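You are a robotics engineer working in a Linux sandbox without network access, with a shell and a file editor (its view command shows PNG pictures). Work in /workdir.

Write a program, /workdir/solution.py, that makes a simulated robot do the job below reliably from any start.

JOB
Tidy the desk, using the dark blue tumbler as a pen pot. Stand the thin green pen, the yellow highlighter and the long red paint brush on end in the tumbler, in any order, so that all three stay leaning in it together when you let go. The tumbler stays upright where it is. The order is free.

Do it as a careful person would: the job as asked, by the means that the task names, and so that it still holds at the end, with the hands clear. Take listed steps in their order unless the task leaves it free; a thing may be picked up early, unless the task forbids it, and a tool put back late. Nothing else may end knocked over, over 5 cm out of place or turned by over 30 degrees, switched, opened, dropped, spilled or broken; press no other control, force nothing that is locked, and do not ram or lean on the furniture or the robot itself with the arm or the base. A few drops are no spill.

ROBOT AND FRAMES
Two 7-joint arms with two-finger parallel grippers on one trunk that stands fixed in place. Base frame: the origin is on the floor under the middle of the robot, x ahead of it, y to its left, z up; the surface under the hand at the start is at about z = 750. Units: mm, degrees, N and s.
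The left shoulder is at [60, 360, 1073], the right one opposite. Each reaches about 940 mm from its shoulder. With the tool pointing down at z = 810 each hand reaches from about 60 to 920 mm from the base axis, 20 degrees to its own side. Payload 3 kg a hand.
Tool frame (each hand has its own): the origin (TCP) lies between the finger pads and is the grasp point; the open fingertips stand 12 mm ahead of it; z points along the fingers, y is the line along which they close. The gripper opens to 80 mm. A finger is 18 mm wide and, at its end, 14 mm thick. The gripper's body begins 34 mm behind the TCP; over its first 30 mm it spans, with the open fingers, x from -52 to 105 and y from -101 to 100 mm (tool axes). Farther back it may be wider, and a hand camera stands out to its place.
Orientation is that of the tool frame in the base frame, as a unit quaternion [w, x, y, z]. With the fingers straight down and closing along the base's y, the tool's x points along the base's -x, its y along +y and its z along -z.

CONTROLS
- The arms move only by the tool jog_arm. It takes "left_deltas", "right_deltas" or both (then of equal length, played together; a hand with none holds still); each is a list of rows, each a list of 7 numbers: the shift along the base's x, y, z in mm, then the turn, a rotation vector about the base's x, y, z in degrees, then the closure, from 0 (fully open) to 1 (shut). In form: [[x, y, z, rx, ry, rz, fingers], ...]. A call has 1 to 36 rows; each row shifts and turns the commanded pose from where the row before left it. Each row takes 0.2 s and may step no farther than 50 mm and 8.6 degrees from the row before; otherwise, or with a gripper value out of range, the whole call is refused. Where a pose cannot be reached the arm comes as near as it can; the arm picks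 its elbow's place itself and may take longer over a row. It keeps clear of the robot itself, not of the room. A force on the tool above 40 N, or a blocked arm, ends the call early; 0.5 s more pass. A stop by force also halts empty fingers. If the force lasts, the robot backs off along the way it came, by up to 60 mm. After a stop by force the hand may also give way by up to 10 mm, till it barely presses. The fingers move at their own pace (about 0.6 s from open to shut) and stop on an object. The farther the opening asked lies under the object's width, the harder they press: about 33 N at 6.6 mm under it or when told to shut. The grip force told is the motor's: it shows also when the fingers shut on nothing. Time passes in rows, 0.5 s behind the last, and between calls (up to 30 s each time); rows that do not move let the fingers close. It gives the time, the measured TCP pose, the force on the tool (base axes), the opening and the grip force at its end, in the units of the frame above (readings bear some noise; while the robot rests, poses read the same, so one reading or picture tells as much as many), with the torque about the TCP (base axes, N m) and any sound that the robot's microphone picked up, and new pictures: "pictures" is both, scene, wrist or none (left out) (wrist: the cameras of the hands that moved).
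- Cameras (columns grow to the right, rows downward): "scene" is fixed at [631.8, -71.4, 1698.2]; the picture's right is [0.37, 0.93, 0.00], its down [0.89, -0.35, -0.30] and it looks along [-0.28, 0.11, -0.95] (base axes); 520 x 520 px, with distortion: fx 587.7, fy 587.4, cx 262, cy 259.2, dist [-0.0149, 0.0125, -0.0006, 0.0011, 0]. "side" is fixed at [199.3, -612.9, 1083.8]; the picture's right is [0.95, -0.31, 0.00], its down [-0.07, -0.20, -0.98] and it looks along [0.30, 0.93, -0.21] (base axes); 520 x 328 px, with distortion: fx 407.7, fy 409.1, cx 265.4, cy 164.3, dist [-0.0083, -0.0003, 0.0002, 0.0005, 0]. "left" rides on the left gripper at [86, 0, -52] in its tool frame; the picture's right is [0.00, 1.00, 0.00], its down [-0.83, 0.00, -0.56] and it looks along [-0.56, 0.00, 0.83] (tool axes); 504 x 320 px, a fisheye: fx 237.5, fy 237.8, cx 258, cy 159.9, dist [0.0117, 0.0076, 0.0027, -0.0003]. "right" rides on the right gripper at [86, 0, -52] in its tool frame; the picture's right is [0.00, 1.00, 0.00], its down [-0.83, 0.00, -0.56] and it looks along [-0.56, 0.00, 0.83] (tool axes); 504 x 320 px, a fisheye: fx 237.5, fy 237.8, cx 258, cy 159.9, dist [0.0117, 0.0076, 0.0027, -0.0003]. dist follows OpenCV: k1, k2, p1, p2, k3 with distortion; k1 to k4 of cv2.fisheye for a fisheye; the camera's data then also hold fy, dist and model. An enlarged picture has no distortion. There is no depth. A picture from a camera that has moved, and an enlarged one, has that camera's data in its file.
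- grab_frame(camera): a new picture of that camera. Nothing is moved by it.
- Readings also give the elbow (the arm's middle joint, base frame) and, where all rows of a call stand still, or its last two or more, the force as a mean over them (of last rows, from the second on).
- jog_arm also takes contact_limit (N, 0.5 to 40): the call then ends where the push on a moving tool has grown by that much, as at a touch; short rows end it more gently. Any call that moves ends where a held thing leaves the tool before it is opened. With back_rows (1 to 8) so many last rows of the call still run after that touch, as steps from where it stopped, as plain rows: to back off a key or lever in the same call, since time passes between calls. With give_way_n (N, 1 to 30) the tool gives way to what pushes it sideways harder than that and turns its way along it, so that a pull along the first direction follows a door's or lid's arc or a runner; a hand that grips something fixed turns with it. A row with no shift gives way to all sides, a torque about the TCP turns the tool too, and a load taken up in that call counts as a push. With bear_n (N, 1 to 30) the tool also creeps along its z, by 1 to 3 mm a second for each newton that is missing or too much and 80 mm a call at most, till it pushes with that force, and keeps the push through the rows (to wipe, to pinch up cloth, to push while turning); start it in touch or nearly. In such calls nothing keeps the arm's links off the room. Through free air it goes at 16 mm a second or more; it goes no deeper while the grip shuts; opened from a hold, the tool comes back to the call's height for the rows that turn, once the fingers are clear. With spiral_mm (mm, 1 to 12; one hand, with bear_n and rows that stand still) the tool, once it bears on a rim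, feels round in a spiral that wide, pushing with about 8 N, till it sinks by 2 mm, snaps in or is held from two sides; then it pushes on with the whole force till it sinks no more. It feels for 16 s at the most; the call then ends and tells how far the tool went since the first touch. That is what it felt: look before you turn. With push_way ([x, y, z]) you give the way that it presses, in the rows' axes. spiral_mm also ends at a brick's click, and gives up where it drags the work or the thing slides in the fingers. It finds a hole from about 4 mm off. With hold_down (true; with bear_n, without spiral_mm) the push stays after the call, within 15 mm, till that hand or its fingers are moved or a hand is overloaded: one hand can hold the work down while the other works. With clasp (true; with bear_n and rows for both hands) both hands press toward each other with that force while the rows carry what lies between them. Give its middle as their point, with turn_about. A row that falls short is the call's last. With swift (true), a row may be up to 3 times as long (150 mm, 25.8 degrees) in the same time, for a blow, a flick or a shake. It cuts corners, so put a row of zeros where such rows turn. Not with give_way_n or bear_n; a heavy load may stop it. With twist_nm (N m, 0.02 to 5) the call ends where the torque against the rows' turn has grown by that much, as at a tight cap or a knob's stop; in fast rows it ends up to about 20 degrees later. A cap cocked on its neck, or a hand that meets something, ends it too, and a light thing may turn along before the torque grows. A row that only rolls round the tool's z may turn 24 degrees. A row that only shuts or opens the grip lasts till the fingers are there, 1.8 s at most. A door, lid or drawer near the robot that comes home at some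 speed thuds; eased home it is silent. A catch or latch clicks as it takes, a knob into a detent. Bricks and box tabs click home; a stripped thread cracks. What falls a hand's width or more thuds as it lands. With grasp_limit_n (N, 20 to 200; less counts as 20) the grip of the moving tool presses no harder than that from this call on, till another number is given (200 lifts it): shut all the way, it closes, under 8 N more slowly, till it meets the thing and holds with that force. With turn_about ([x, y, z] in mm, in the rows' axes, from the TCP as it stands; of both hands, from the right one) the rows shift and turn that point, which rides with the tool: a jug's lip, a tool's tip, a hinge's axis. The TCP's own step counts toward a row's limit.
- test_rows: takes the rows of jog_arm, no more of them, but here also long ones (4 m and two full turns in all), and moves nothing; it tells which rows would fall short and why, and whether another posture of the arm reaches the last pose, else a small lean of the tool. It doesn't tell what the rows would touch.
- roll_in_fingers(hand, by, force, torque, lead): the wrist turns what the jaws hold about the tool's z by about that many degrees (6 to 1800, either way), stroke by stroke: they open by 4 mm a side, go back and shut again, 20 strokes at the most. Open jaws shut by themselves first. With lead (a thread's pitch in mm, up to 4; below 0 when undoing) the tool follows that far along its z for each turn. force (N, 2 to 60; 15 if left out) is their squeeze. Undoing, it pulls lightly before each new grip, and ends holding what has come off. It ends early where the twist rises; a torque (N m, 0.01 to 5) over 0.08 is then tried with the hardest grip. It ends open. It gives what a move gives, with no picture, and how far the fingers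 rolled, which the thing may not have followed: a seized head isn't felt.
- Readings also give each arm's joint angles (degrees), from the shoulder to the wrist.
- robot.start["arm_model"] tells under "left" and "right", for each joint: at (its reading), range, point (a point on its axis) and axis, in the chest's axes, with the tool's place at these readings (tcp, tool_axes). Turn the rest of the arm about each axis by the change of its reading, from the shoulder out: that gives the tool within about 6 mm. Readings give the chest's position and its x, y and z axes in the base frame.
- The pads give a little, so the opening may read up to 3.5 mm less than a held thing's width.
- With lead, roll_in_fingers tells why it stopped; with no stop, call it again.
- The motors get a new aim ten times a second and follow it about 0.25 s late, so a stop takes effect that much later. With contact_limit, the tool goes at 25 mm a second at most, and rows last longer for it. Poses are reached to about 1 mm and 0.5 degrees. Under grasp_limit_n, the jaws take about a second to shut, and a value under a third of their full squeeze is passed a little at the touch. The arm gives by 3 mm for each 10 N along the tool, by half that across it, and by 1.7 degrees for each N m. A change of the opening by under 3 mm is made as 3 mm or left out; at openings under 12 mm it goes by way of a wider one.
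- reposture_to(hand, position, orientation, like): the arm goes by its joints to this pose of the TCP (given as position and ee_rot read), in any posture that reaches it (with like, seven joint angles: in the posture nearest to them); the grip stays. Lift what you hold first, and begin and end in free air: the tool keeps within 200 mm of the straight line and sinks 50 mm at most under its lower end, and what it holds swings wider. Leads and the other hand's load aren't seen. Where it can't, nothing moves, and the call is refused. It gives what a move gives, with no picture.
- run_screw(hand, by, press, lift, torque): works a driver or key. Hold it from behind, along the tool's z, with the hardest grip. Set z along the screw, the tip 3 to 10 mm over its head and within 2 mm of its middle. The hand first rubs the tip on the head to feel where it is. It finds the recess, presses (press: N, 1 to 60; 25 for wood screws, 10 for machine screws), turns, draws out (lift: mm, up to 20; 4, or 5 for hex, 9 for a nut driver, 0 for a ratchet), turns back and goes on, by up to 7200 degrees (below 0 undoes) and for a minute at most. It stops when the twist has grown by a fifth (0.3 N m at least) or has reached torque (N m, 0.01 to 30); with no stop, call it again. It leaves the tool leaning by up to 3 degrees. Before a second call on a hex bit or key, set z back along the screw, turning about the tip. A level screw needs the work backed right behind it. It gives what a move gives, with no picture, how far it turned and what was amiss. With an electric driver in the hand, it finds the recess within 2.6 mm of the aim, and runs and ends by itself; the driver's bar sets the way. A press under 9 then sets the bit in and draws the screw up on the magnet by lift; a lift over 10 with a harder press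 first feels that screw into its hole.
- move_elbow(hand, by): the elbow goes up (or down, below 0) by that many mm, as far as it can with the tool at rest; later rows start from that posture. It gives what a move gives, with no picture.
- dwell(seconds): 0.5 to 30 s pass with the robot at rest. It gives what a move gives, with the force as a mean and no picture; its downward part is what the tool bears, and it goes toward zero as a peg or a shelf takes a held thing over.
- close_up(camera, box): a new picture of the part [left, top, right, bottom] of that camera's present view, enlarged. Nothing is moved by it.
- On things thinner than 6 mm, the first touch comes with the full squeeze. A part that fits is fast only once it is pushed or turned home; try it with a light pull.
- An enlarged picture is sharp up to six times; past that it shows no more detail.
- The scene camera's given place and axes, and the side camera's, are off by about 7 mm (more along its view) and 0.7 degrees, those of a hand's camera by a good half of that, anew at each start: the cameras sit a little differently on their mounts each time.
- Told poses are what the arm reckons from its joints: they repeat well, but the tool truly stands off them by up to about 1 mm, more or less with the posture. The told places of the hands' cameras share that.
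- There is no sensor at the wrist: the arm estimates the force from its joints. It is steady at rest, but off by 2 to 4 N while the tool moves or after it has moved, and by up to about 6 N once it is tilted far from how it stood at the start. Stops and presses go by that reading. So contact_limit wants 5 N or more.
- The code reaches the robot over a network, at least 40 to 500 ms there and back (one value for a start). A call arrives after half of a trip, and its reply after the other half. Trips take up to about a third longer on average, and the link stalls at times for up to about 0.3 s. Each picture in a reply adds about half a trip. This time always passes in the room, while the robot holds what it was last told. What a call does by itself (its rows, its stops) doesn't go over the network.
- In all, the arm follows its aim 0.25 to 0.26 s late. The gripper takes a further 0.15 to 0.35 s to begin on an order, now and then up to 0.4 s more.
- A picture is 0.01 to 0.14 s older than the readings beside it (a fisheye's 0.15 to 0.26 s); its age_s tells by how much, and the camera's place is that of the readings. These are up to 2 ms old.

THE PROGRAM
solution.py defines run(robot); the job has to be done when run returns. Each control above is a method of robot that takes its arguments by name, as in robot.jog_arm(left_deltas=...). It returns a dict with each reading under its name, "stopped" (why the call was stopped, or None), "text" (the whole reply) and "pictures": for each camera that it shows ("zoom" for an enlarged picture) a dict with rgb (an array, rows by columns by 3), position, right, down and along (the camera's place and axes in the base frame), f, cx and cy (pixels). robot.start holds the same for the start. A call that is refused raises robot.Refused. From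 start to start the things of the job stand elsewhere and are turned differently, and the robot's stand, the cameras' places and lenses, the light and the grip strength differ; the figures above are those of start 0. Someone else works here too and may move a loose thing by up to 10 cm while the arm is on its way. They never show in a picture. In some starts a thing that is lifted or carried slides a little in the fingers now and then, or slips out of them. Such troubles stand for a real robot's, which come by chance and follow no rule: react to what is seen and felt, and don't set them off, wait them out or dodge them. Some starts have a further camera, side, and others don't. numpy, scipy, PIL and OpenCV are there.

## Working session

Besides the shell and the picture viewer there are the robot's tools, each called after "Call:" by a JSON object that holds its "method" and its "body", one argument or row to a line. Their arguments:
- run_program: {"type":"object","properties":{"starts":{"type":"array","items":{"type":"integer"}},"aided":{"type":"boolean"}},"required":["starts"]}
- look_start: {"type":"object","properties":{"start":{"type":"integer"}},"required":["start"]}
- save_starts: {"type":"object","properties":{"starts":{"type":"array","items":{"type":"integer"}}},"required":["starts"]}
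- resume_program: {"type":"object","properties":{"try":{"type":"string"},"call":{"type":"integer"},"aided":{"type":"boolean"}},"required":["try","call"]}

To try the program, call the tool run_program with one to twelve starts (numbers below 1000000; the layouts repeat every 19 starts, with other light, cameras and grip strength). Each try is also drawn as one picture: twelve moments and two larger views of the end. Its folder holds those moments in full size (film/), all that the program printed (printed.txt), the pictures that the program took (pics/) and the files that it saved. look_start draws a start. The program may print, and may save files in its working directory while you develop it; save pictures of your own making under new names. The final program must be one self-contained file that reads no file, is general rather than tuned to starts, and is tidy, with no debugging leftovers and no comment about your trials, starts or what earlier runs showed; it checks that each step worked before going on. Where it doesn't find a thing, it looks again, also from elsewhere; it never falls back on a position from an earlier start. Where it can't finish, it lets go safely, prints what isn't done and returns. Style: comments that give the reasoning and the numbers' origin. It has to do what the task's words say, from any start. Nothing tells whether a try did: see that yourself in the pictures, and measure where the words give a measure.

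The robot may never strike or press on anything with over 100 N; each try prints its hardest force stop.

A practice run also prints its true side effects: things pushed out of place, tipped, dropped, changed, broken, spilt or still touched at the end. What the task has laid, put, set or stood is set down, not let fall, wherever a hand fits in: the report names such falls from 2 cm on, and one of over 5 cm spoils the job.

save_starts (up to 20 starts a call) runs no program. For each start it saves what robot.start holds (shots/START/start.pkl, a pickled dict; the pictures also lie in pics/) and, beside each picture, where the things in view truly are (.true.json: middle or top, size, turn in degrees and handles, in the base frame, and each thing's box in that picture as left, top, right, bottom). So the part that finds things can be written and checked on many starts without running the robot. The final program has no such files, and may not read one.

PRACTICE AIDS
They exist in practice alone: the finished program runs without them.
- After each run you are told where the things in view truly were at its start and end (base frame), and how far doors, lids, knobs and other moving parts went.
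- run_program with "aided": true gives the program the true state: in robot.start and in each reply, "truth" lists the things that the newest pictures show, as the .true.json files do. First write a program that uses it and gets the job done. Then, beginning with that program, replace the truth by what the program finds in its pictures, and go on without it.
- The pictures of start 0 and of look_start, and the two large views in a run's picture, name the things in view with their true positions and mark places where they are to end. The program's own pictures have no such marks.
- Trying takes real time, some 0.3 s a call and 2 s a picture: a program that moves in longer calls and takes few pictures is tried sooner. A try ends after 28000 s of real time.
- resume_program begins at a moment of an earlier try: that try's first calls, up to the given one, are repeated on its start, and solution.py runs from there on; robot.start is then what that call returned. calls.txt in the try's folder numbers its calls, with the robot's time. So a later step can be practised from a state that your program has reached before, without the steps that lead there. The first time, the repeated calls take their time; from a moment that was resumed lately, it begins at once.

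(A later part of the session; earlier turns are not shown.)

```bash
cd /workdir; cat dev/p1.py dev/p2.py
```

```text
"""Stand a pen, a highlighter and a paint brush on end in a tumbler.

Each of the three (a "rod" below) is pinched near one end with the hand leaning back along it, so that a
turn of the wrist stands it up with the hand still above it. It is then lowered along a free line into the
tumbler until its foot touches the floor, and let go. One arm works at a time. The other waits at its home
pose, from where its camera watches the tumbler and how the rod sits in the fingers.

Units are mm, degrees and N. A pose is (x, y, z, yaw, roll, pitch): the TCP, and turns about z, x and y of a
hand that points straight down with its camera toward the robot. Yaw is not wrapped, so it also tells which
way round the wrist is wound.
"""
import contextlib
import copy
import functools
import itertools
from collections import Counter, namedtuple

import cv2
import numpy as np
from scipy.optimize import least_squares, minimize
from scipy.spatial.transform import Rotation

# ---------------------------------------------------------------- sizes of the things and of the robot

DESK = 750.0                     # the desk's top, as the robot's description gives it
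WORK_AREA = (230, 800, -330, 400)  # x and y range searched: the end of the desk that both arms reach

# Outlines measured on maps of the desk, from the foot of the microphone boom's post: the mat's end, and the desk's.
MAT = np.array([(-359, 680), (-353, 455), (52, 464), (48, 680)])
DESK_END = np.array([(-415, 680), (-380, 300), (-325, 100), (-305, 45), (-260, 12), (300, 10), (300, 680)])

# The tumbler is a cone, 115 high, 79 across at the rim and 60 at the base; its floor lies 3 above the desk.
RIM, FLOOR = DESK + 115, DESK + 3
RIM_RADIUS, BASE_RADIUS, WALL = 39.5, 30.0, 2.5

# A rod runs from its tail to its head (the highlighter's cap, the pen's point, the brush's bristles).
# `bands` are its stretches of colour, (from, to, tone, weight) measured from the tail, its own paint first.
# `holds` are the ways to hold it, (head down?, distance from the foot to the pinch, cost): the pinch has to
# stay about at the rim, 112 over the floor, and leave some length beyond it. The pen goes in point down
# and the brush bristles up.
Kind = namedtuple("Kind", "name length radius bands holds")
HIGHLIGHTER = Kind("highlighter", 122, 8.5, ((7, 122, "yellow", 1), (0, 7, "white", 0.3)), ((True, 110, 0), (False, 110, 0)))
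PEN = Kind("pen", 142, 5.0, ((10, 92, "green", 1), (92, 125, "dark", 0.3)), ((True, 122, 0), (True, 114, 10)))
BRUSH = Kind("paint brush", 183, 6.0, ((0, 140, "red", 1), (160, 183, "yellow", 0.3)), ((False, 130, 0), (False, 150, 8)))
KINDS = (HIGHLIGHTER, PEN, BRUSH)  # shortest first: the fingers then stay above what is already in the tumbler

UP = np.array([0.0, 0.0, 1.0])
HAND_DOWN = np.diag([-1.0, 1.0, -1.0])
FULL_OPENING = 80.0
MOST_ROWS = 36
OVERHEAD = 1010.0  # a TCP this high clears the tallest thing, the brush in the tumbler, by 60
TOUCH = 7.0  # N; the force reading drifts by up to 4 while the arm moves

# Home: high beside the work area, short of the microphone boom, the camera looking across the desk.
HOME = {"left": np.array([415.0, 385, 1085, -66, 0, -10]), "right": np.array([415.0, -280, 1085, 66, 0, -10])}


class Trouble(Exception):
    """A step did not work, but may on another try; the message says what was seen or felt."""


class GivenUp(Exception):
    """There is no safe way to go on."""


# ---------------------------------------------------------------- geometry

def unit(v):
    return v / np.linalg.norm(v, axis=-1, keepdims=True)


def shortfall(value, enough):
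    return np.maximum(enough - value, 0)


def bearing(vector):
    return np.degrees(np.arctan2(vector[1], vector[0]))


def wound_near(yaw, near):
    return yaw + 360 * round((near - yaw) / 360)


def grid(*values):
    """All combinations of the values, one in each row."""
    return np.array(list(itertools.product(*values)), float)


def ring(radius, count):
    angle = np.linspace(0, 2 * np.pi, count, endpoint=False)
    return radius * np.c_[np.cos(angle), np.sin(angle)]


def at_height(xy, z):
    xy = np.asarray(xy, float)
    return np.concatenate([xy, np.broadcast_to(z, xy.shape[:-1])[..., None]], axis=-1)


def level_way(degrees):
    return at_height(np.stack([np.cos(np.radians(degrees)), np.sin(np.radians(degrees))], axis=-1), 0)


def tool_axes(pose):
    return Rotation.from_euler("ZXY", np.asarray(pose)[..., 3:], degrees=True).as_matrix() @ HAND_DOWN


def from_tool(poses, points):
    """Where points of the tool frame lie at each of the poses: an array of poses by points by 3."""
    poses = np.atleast_2d(poses)
    return poses[:, None, :3] + np.einsum("nab,mb->nma", tool_axes(poses), points)


def shifted(pose, shift):
    moved = np.array(pose, float)
    moved[..., :3] += shift
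    return moved


def steps(waypoints, mm=28.0, degrees=6.0):
    """The poses after the first waypoint, in steps well within a row's limits (50 mm, 8.6 degrees)."""
    poses = []
    for a, b in zip(waypoints, waypoints[1:]):
        turn = np.hypot(np.abs(b - a)[3:5].sum(), b[5] - a[5])
        count = int(np.ceil(max(np.linalg.norm(b[:3] - a[:3]) / mm, turn / degrees, 1)))
        poses.extend(np.linspace(a, b, count + 1)[1:])
    return np.array(poses)


def segment_distance(points, a, b):
    along = b - a
    share = np.clip((points - a) @ along / max(along @ along, 1e-9), 0, 1)
    return np.linalg.norm(points - a - share[..., None] * along, axis=-1)


def balls_at(centres, radius):
    """Rows of (x, y, z, radius): everything that moves is modelled as such balls."""
    centres = np.asarray(centres, float)
    return np.concatenate([centres, np.full(centres.shape[:-1] + (1,), float(radius))], axis=-1)


def hand_balls(side, opening):
    """A hand in its tool frame, as measured in pictures; fine at the fingers, which enter the tumbler."""
    gap = opening / 2
    pads = balls_at(grid((-6.5, 6.5), (gap + 3, gap + 11.5), (9, 1.5, -6)), 3)
    flare = balls_at([(x, gap + y, z) for x in (-5.5, 5.5) for y, z in ((13, -14), (18, -22), (21, -30))], 5)
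    finger = np.vstack([pads, flare])
    left = np.vstack([
        finger, finger * (1, -1, 1, 1),
        balls_at(grid((-13, 13), np.linspace(-93, 93, 14), (-43,)), 9),      # the body's front edges
        balls_at(grid((0,), np.linspace(-80, 80, 7), (-62, -94)), 25),       # the body
        balls_at(grid((-44,), (-9, 9), (-56, -67, -78)), 9),                 # the block on its back
        balls_at([(95, 0, -68)], 23),                                        # the camera
        balls_at([(72, 0, -78), (55, 0, -86), (38, 0, -92)], 11),            # its stalk
        balls_at([(0, 0, -135)], 52),                                        # the last link
        balls_at(grid((-23, 0, 23), (45, 61, 77), (-117, -135)), 13),        # its handle
    ])
    return left if side == "left" else left * (1, -1, 1, 1)


class Rod(namedtuple("Rod", "kind foot top head_down")):
    """A rod's axis. `foot` is the end that goes down into the tumbler: the head if `head_down`, else the tail."""

    @classmethod
    def lying_at(cls, kind, xy, degrees, head_down):
        middle, half = at_height(xy, DESK + kind.radius), kind.length / 2 * level_way(degrees)
        return cls(kind, middle - half, middle + half, head_down)

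    @property
    def middle(self):
        return (self.foot + self.top) / 2

    @property
    def way(self):
        return unit(self.top - self.foot)

    @property
    def level_pitch(self):
        """Of a rod in the tool frame: the pitch of the hand at which it lies level."""
        return np.degrees(np.arctan2(-self.way[2], -self.way[0]))

    def in_tool(self, pose):
        foot, top = (np.array([self.foot, self.top]) - pose[:3]) @ tool_axes(pose)
        return self._replace(foot=foot, top=top)

    def in_room(self, pose):
        foot, top = from_tool(pose, np.array([self.foot, self.top]))[0]
        return self._replace(foot=foot, top=top)

    def with_foot(self, head_down):
        return self if head_down == self.head_down else Rod(self.kind, self.top, self.foot, head_down)

    def moved(self, shift):
        return self._replace(foot=self.foot + shift, top=self.top + shift)

    def apart(self, other):
        """How far the ends of two sightings of the rod lie apart."""
        other = other.with_foot(self.head_down)
        return max(np.linalg.norm(self.foot - other.foot), np.linalg.norm(self.top - other.top))

    def balls(self):
        inset = self.kind.radius * self.way
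        return balls_at(np.linspace(self.foot + inset, self.top - inset, 16), self.kind.radius)

    def capsule(self):
        inset = self.kind.radius * self.way
        return self.foot + inset, self.top - inset / 2, self.kind.radius


class World:
    """What a moving arm has to keep clear of, as last seen."""

    def __init__(self):
        self.tumbler = None   # (x, y) of its axis
        self.lying = {}       # kind: Rod on the desk
        self.standing = {}    # kind: Rod in the tumbler
        self.lay_at = {kind: [] for kind in KINDS}  # the places from which each rod has had to be shifted
        self.post = None      # (x, y) of the microphone boom's post
        self.fixtures = []    # capsules (end, end, radius) round the boom and its neighbours
        self.clutter = []     # capsules round other things on the desk

    def gap(self, balls, without=None, hollow=False):
        """Least distance from each set of balls (..., n, 4) to the things; the desk's top is not counted."""
        rods = [rod.capsule() for rod in (*self.lying.values(), *self.standing.values()) if rod.kind is not without]
        gap = capsule_gap(balls, self.fixtures + self.clutter + rods)
        if self.tumbler is None:
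            return gap
        section = np.stack([np.linalg.norm(balls[..., :2] - self.tumbler, axis=-1), balls[..., 2]], axis=-1)
        rim = np.array([RIM_RADIUS - WALL / 2, RIM - WALL / 2])
        shell = segment_distance(section, np.array([BASE_RADIUS - WALL / 2, DESK]), rim) - WALL / 2
        if not hollow:
            shell = np.where(section[..., 0] < rim[0], section[..., 1] - RIM, shell)
        return np.minimum(gap, (shell - balls[..., 3]).min(axis=-1))


def capsule_gap(balls, capsules, far=60.0):
    """Least distance from each set of balls to the capsules (end, end, radius); those `far` from all are skipped."""
    centres = balls[..., :3]
    margin = balls[..., 3].max() + far
    low, high = centres.reshape(-1, 3).min(axis=0) - margin, centres.reshape(-1, 3).max(axis=0) + margin
    distance = np.full(centres.shape[:-1], margin)
    for a, b, radius in capsules:
        if (np.minimum(a, b) - radius < high).all() and (np.maximum(a, b) + radius > low).all():
            distance = np.minimum(distance, segment_distance(centres, a, b) - radius)
    return (distance - balls[..., 3]).min(axis=-1)


def fixtures_round(post):
    """Capsules round the microphone boom and the furniture by it, from the found foot of its post."""
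    parts = (
        ((0, 0, 0), (0, 25, 505), 32),           # the post
        ((0, 25, 505), (0, 556, 490), 40),       # the boom, across the desk
        ((0, 580, 480), (0, 740, 370), 95),      # the microphone in its mount
        ((0, 5, -8), (0, 5, -8), 72),            # the sock knotted round the post
        ((-75, 25, 28), (-95, -25, 5), 22),      # its end, over the desk's edge
        ((238, 261, 0), (238, 261, 260), 148),   # the speaker
        ((-215, 628, 5), (-155, 628, 5), 42),    # the mouse
        ((330, 450, 250), (330, 1100, 250), 150),  # the monitor
        ((190, -290, 0), (190, -290, 330), 240),   # the cat tree beside the desk
    )
    origin = at_height(post, DESK)
    return [(origin + a, origin + b, radius) for a, b, radius in parts]


# ---------------------------------------------------------------- an arm

class Arm:
    """One arm: its readings, a model of its joints, and its moves."""

    def __init__(self, robot, side):
        self.robot, self.side = robot, side
        model = robot.start["arm_model"][side]
        chest, origin = np.array(robot.start["chest axes"], float).T, np.array(robot.start["chest position"], float)
        self.zero, self.limits = np.radians(model["at"]), np.radians(model["range"])
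        self.points = np.array(model["point"]) @ chest.T + origin
        self.axes = unit(np.array(model["axis"]) @ chest.T)
        self.tcp, self.tool = chest @ model["tcp"] + origin, chest @ np.array(model["tool_axes"]).T
        self.cross = np.array([np.cross(np.eye(3), axis) for axis in self.axes])
        self.pose = np.zeros(6)
        self.closure = 0.0
        self.home_joints = None
        self.read(robot.start)

    def read(self, reply):
        w, x, y, z = reply[f"{self.side}_ee_rot"]
        turn = Rotation.from_quat([x, y, z, w]) * Rotation.from_matrix(HAND_DOWN)
        yaw, roll, pitch = turn.as_euler("ZXY", degrees=True)
        self.pose = np.array([*reply[f"{self.side}_position"], wound_near(yaw, self.pose[3]), roll, pitch])
        self.joints = np.radians(reply[f"{self.side}_joint angles"])
        self.opening = reply[f"{self.side}_opening"]
        self.way_here = [self.pose]

    def after(self, waypoints, joints):
        """A stand-in for planning ahead: this arm as it will stand after going through the waypoints."""
        arm = copy.copy(self)
        arm.pose, arm.joints, arm.way_here = waypoints[-1], joints, self.way_here and [*self.way_here, *waypoints]
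        return arm

    def at_home(self):
        """A stand-in for this arm back at home, by whatever way."""
        arm = copy.copy(self)
        arm.pose, arm.joints, arm.way_here = HOME[self.side], self.home_joints, None
        return arm

    def gets_here(self):
        """Of a stand-in: whether the robot itself, which also knows where its trunk is, finds the way here in reach."""
        if not self.way_here:
            return True
        for pace in (3, 6, 12):  # test_rows takes long rows, but no more than 36
            poses = steps(self.way_here, 28 * pace, 6 * pace)
            if len(poses) <= MOST_ROWS:
                break
        try:
            reply = self.robot.test_rows(**self.rows([self.way_here[0], *poses]))
        except self.robot.Refused:  # over 4 m or two turns in all
            return False
        return "fall short" not in reply["text"]

    def wound_up(self):
        """At home: by how many degrees the joints are off their usual angles, beyond the 20 that do no harm."""
        return max(np.degrees(np.abs(self.joints - self.home_joints).max()) - 20, 0)

    def chain(self, joints):
        """Each joint's point and axis, the TCP and the tool's axes at these joint angles."""
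        change = (joints - self.zero)[:, None, None]
        turns = np.eye(3) + np.sin(change) * self.cross + (1 - np.cos(change)) * self.cross @ self.cross
        turn, shift, points, axes = np.eye(3), np.zeros(3), [], []
        for point, axis, own in zip(self.points, self.axes, turns):
            points.append(turn @ point + shift)
            axes.append(turn @ axis)
            turn = turn @ own
            shift = points[-1] - turn @ point
        return np.array(points), np.array(axes), turn @ self.tcp + shift, turn @ self.tool

    def follow(self, poses):
        """The joint angles along the poses, or None if the arm would fall short or whip through a dead point.

        jog_arm moves the joints as little as it can and leaves it to the others when one is at its end, so
        least-norm steps foretell its postures to a few degrees."""
        def least_norm(jacobian, error):
            return jacobian.T @ np.linalg.solve(jacobian @ jacobian.T + 1e-6 * np.eye(6), error)

        joints, track = self.joints, []
        for pose, wanted in zip(poses, tool_axes(poses)):
            before = joints
            for _ in range(2):
                points, axes, tcp, tool = self.chain(joints)
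                error = np.r_[(pose[:3] - tcp) / 1000, cv2.Rodrigues(wanted @ tool.T)[0][:, 0]]
                jacobian = np.c_[np.cross(axes, tcp - points) / 1000, axes].T
                step = least_norm(jacobian, error)
                allowed = np.clip(step, *(self.limits.T - joints))
                free = allowed == step
                if not free.all():
                    step = allowed * ~free + least_norm(jacobian * free, error - jacobian @ (allowed * ~free))
                joints = joints + step
            room = np.where(joints < before, joints - self.limits[:, 0], self.limits[:, 1] - joints)
            near_end = room < np.radians(3)
            # The others can stand in for one joint that rolls, but hardly for one that bends (every second one).
            if near_end.sum() > 1 or near_end[1::2].any() or np.abs(joints - before).max() > np.radians(20):
                return None
            track.append(joints)
        return np.array(track)

    def hand(self, opening):
        return hand_balls(self.side, opening)

    def link_balls(self, joints):
        """Forearm and wrist. The elbow stays near the shoulder, where there is nothing to hit."""
        points, axes, tcp, tool = self.chain(joints)
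        wrist, across = points[4], axes[5]
        back = axes[4] * np.sign(axes[4] @ (points[3] - wrist))
        forearm = [(*(wrist + b * back + side * across), r) for b, side, r in (
            (330, 0, 70), (230, 0, 80), (150, 60, 62), (150, -60, 62), (70, 75, 58), (70, -75, 58), (0, 75, 60),
            (0, -75, 60), (0, 0, 65))]
        head = [(*(tcp + z * tool[:, 2] + side * across), 56) for z, side in ((-245, 0), (-200, 25), (-200, -25))]
        return np.array(forearm + head)

    def column(self):
        """A capsule round the arm's base and shoulder."""
        return at_height(self.points[0, :2], DESK), self.points[0], 115

    def capsules(self):
        """The whole arm as it stands, as an obstacle for the other one."""
        points, _, tcp, tool = self.chain(self.joints)
        body = tcp - 65 * tool[:, 2]
        return [self.column(), (points[0], points[3], 100), (points[3], points[4], 130),
                (tcp - 110 * tool[:, 2], tcp - 230 * tool[:, 2], 95),
                (body - 65 * tool[:, 1], body + 65 * tool[:, 1], 80), (body, body + 95 * tool[:, 0], 30)]

    def rows(self, path):
        """The argument for jog_arm that leads along the path from its first pose on."""
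        axes = tool_axes(path)
        turns = Rotation.from_matrix(axes[1:] @ axes[:-1].transpose(0, 2, 1)).as_rotvec(degrees=True)
        rows = np.c_[np.diff(path, axis=0)[:, :3], turns, np.full(len(turns), self.closure)]
        return {f"{self.side}_deltas": rows.tolist()}

    def jog(self, poses, **options):
        """Run through the poses and make sure of having arrived; gives the reason if the move was stopped."""
        for first in range(0, len(poses), MOST_ROWS):
            part = poses[first:first + MOST_ROWS]
            reply = self.robot.jog_arm(**self.rows([self.pose, *part]), **options)
            self.pose = (self.pose + part[-1]) / 2  # near enough to tell how the yaw is wound, wherever it stopped
            self.read(reply)
            if reply["stopped"]:
                return reply["stopped"]
            miss = np.abs(self.pose - part[-1])
            if miss[:3].max() > 5 or miss[3:].max() > 3:
                raise Trouble(f"the {self.side} hand fell short of its aim")
        return None

    def move(self, *waypoints):
        """Go through the waypoints in free air."""
        stopped = self.jog(steps([self.pose, *waypoints]))
        if stopped:
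            raise Trouble(stopped)

    def feel(self, goal, mm):
        """Go slowly toward `goal` in rows of `mm`; tells whether a touch ended the move."""
        stopped = self.jog(steps([self.pose, goal], mm=mm), contact_limit=TOUCH)
        if stopped and self.closure == 1 and "left the tool" in stopped:
            raise Trouble(stopped)
        return bool(stopped)

    def set_down(self, goal, way):
        """Go down against `way` till a touch, expected at `goal`, and ease off; the last bit is felt in short rows."""
        touched = self.feel(shifted(goal, 9 * way), 5) or self.feel(shifted(goal, -5 * way), 0.8)
        if touched:
            self.move(shifted(self.pose, way))

    def raise_elbow(self):
        """With the elbow at its highest the arm is in one and the same posture, however it came to this pose."""
        self.read(self.robot.move_elbow(hand=self.side, by=300))

    def set_jaws(self, opening):
        self.closure = 1 - opening / FULL_OPENING
        self.jog(self.pose[None])


# ---------------------------------------------------------------- pictures

class View:
    """A picture and its camera. `mount` corrects the told camera: a shift (mm) and a turn (degrees) in its own axes."""

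    def __init__(self, camera, picture, mount=np.zeros(6)):
        self.camera, self.picture = camera, picture
        self.rgb = picture["rgb"]
        self.correct(mount)
        self.focal = np.array([picture["f"], picture.get("fy", picture["f"])])
        self.fisheye = picture.get("model") == "fisheye"
        self.centre = np.array([picture["cx"], picture["cy"]]) - 0.5 * self.fisheye  # told from the first pixel's corner
        self.hidden = np.zeros(self.rgb.shape[:2], np.uint8)

    def correct(self, mount):
        self.mount = mount
        told = Rotation.from_matrix(np.array([self.picture[axis] for axis in ("right", "down", "along")], float).T)
        self.origin = self.picture["position"] + told.apply(mount[:3])
        self.axes = (told * Rotation.from_rotvec(mount[3:], degrees=True)).as_matrix()

    def hide(self, balls):
        """Mark what these balls (a hand, the tumbler) cover, so that it counts neither for nor against a thing."""
        balls = balls[unit(balls[:, :3] - self.origin) @ self.axes[:, 2] > 0.2]
        across = unit(np.cross(balls[:, :3] - self.origin, self.axes[:, 2] + 1e-3))
        centres = self.pixels(balls[:, :3])
        radii = np.linalg.norm(self.pixels(balls[:, :3] + across * balls[:, 3:]) - centres, axis=-1)
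        covered = np.zeros_like(self.hidden)
        for centre, radius in zip(centres, radii):
            cv2.circle(covered, tuple(int(c) for c in centre), int(radius), 1, -1)
        self.hidden = self.hidden | cv2.morphologyEx(covered, cv2.MORPH_CLOSE, np.ones((15, 15), np.uint8))

    def of_desk(self, world):
        """A copy for seeking things on the desk. It hides the tumbler's contents, and the mat's hem: that is green too."""
        view = View(self.camera, self.picture, self.mount)
        view.hidden = self.hidden
        walls = [at_height(world.tumbler + ring(radius - 6, 20), z) for radius, z in
                 np.linspace((BASE_RADIUS, DESK + 6), (RIM_RADIUS, RIM + 6), 12)]
        view.hide(balls_at(np.vstack([*walls, at_height(world.tumbler + grid(*[(-20, 0, 20)] * 2), RIM)]), 6))
        hem = np.vstack([np.linspace(a, b, 80) for a, b in zip(MAT, MAT[1:])])
        view.hide(balls_at(at_height(world.post + hem, DESK + 2), 7))
        return view

    def tones(self):
        """How much each pixel looks like each colour, from about 0 (the desk's wood) to 1.

        Ratios of the channels don't change with the exposure. As logarithms of (red/green, blue/green), wood is
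        (0.15, -0.1), the highlighter (0.15, -0.75), the pen (-0.35, -0.4), the brush (0.7, -0.05) and the tumbler
        (-0.2, 0.35); against the light all are paler."""
        red, green, blue = np.log(self.rgb.astype(np.float32) + 8).transpose(2, 0, 1)
        u, v = red - green, blue - green
        tones = {"yellow": (-v - 0.15 + np.minimum(u, 0)) / 0.55,
                 "green": (0.03 - np.maximum(u, v)) / 0.3,
                 "red": (u - 0.1 + np.minimum(v, 0)) / 0.45,
                 "blue": (v - u + 0.25) / 0.6,
                 "white": (blue - 3.6) / 1.5 - 2 * np.abs(u - v),
                 "dark": (5.2 - (red + green + blue) / 3) / 1.3}
        return {name: np.where(self.hidden, np.nan, np.clip(tone, 0, 1.4)) for name, tone in tones.items()}

    def pixels(self, points):
        local = (points - self.origin) @ self.axes
        off_axis = np.hypot(local[..., 0], local[..., 1]) + 1e-9
        angle = np.arctan2(off_axis, local[..., 2])
        if self.fisheye:
            radius = angle * np.polyval([*self.picture["dist"][::-1], 1], angle ** 2)
        else:  # only enlarged pictures, which have no distortion
            radius = np.tan(np.minimum(angle, 1.5))
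        return local[..., :2] * (radius / off_axis)[..., None] * self.focal + self.centre

    def sample(self, image, points):
        """The image's values where the points show; NaN outside the picture."""
        where = self.pixels(points).astype(np.float32)
        values = cv2.remap(image, where.reshape(len(where), -1, 2), None, cv2.INTER_LINEAR, borderValue=(np.nan,) * 4)
        return values.reshape(where.shape[:-1] + image.shape[2:])

    def tone(self, name, points):
        return self.sample(self.tones[name], points)

    def on_level(self, seen_as, told_view, z):
        """Where the sight lines that `told_view` takes to these points truly meet the height z."""
        rays = (seen_as - told_view.origin) @ told_view.axes @ self.axes.T
        return self.origin + rays * ((z - self.origin[2]) / rays[:, 2])[:, None]


def desk_points(z, step=1.0):
    x0, x1, y0, y1 = WORK_AREA
    return at_height(np.stack(np.meshgrid(np.arange(x0, x1, step), np.arange(y0, y1, step), indexing="ij"), axis=-1), z)


def desk_grain(view):
    """The wood's grain as a map of the desk (1 mm a pixel), and where that map is usable."""
    points = desk_points(DESK)
    rgb = view.sample(view.rgb.astype(np.float32), points)
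    red, blue = rgb[..., 0], rgb[..., 2]
    steep = unit(view.origin - points)[..., 2] > 0.45
    wood = steep & (red > 30) & (red < 250) & (red > blue) & (red < 2 * blue)
    light = np.log(np.nan_to_num(rgb.mean(axis=-1), nan=100) + 10)
    return cv2.GaussianBlur(light, (0, 0), 1.2) - cv2.GaussianBlur(light, (0, 0), 6), wood


def grain_matches(first, second, reach):
    """Pairs of desk points at which two grain maps show the same patch of wood."""
    (grain_a, wood_a), (grain_b, wood_b) = first, second
    half, pairs = 20, []
    usable = cv2.blur((wood_a & wood_b).astype(np.float32), (2 * half + 9,) * 2) > 0.97
    edge = half + reach
    for i, j in itertools.product(range(edge, usable.shape[0] - edge, 25), range(edge, usable.shape[1] - edge, 25)):
        if not usable[i, j]:
            continue
        fit = cv2.matchTemplate(grain_b[i - edge:i + edge + 1, j - edge:j + edge + 1],
                                grain_a[i - half:i + half + 1, j - half:j + half + 1], cv2.TM_CCOEFF_NORMED)
        u, v = np.unravel_index(fit.argmax(), fit.shape)
        if fit[u, v] > 0.65 and 0 < u < 2 * reach and 0 < v < 2 * reach:
            fine = [(line[0] - line[2]) / (2 * (line[0] - 2 * line[1] + line[2]) - 1e-9)  # the top of a parabola
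                    for line in (fit[u - 1:u + 2, v], fit[u, v - 1:v + 2])]
            pairs.append(((i, j), (i + u - reach + fine[0], j + v - reach + fine[1])))
    return at_height(np.reshape(pairs, (-1, 2, 2)) + (WORK_AREA[0], WORK_AREA[2]), DESK)


def calibrate(views):
    """The hand cameras' mount errors (some 4 mm and 0.4 degrees), from the wood grain seen from several sides."""
    prior = np.tile([4, 4, 4, 0.5, 0.5, 0.5], 2)
    errors = np.zeros(12)

    def corrected(values):
        return [View(v.camera, v.picture, values[:6] if v.camera == "left" else values[6:]) for v in views]

    for reach in (18, 5):
        used = corrected(errors)
        grains = [desk_grain(view) for view in used]
        matches = [(a, b, grain_matches(grains[a], grains[b], reach)) for a, b in itertools.combinations(range(len(used)), 2)]

        def misfit(values):
            now = corrected(values)
            apart = [now[a].on_level(pairs[:, 0], used[a], DESK) - now[b].on_level(pairs[:, 1], used[b], DESK)
                     for a, b, pairs in matches]
            return np.r_[np.vstack(apart)[:, :2].ravel(), values / prior]

        errors = least_squares(misfit, errors, loss="soft_l1").x
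        errors = least_squares(misfit, errors, loss="cauchy", f_scale=0.7).x
    return {"left": errors[:6], "right": errors[6:]}
```

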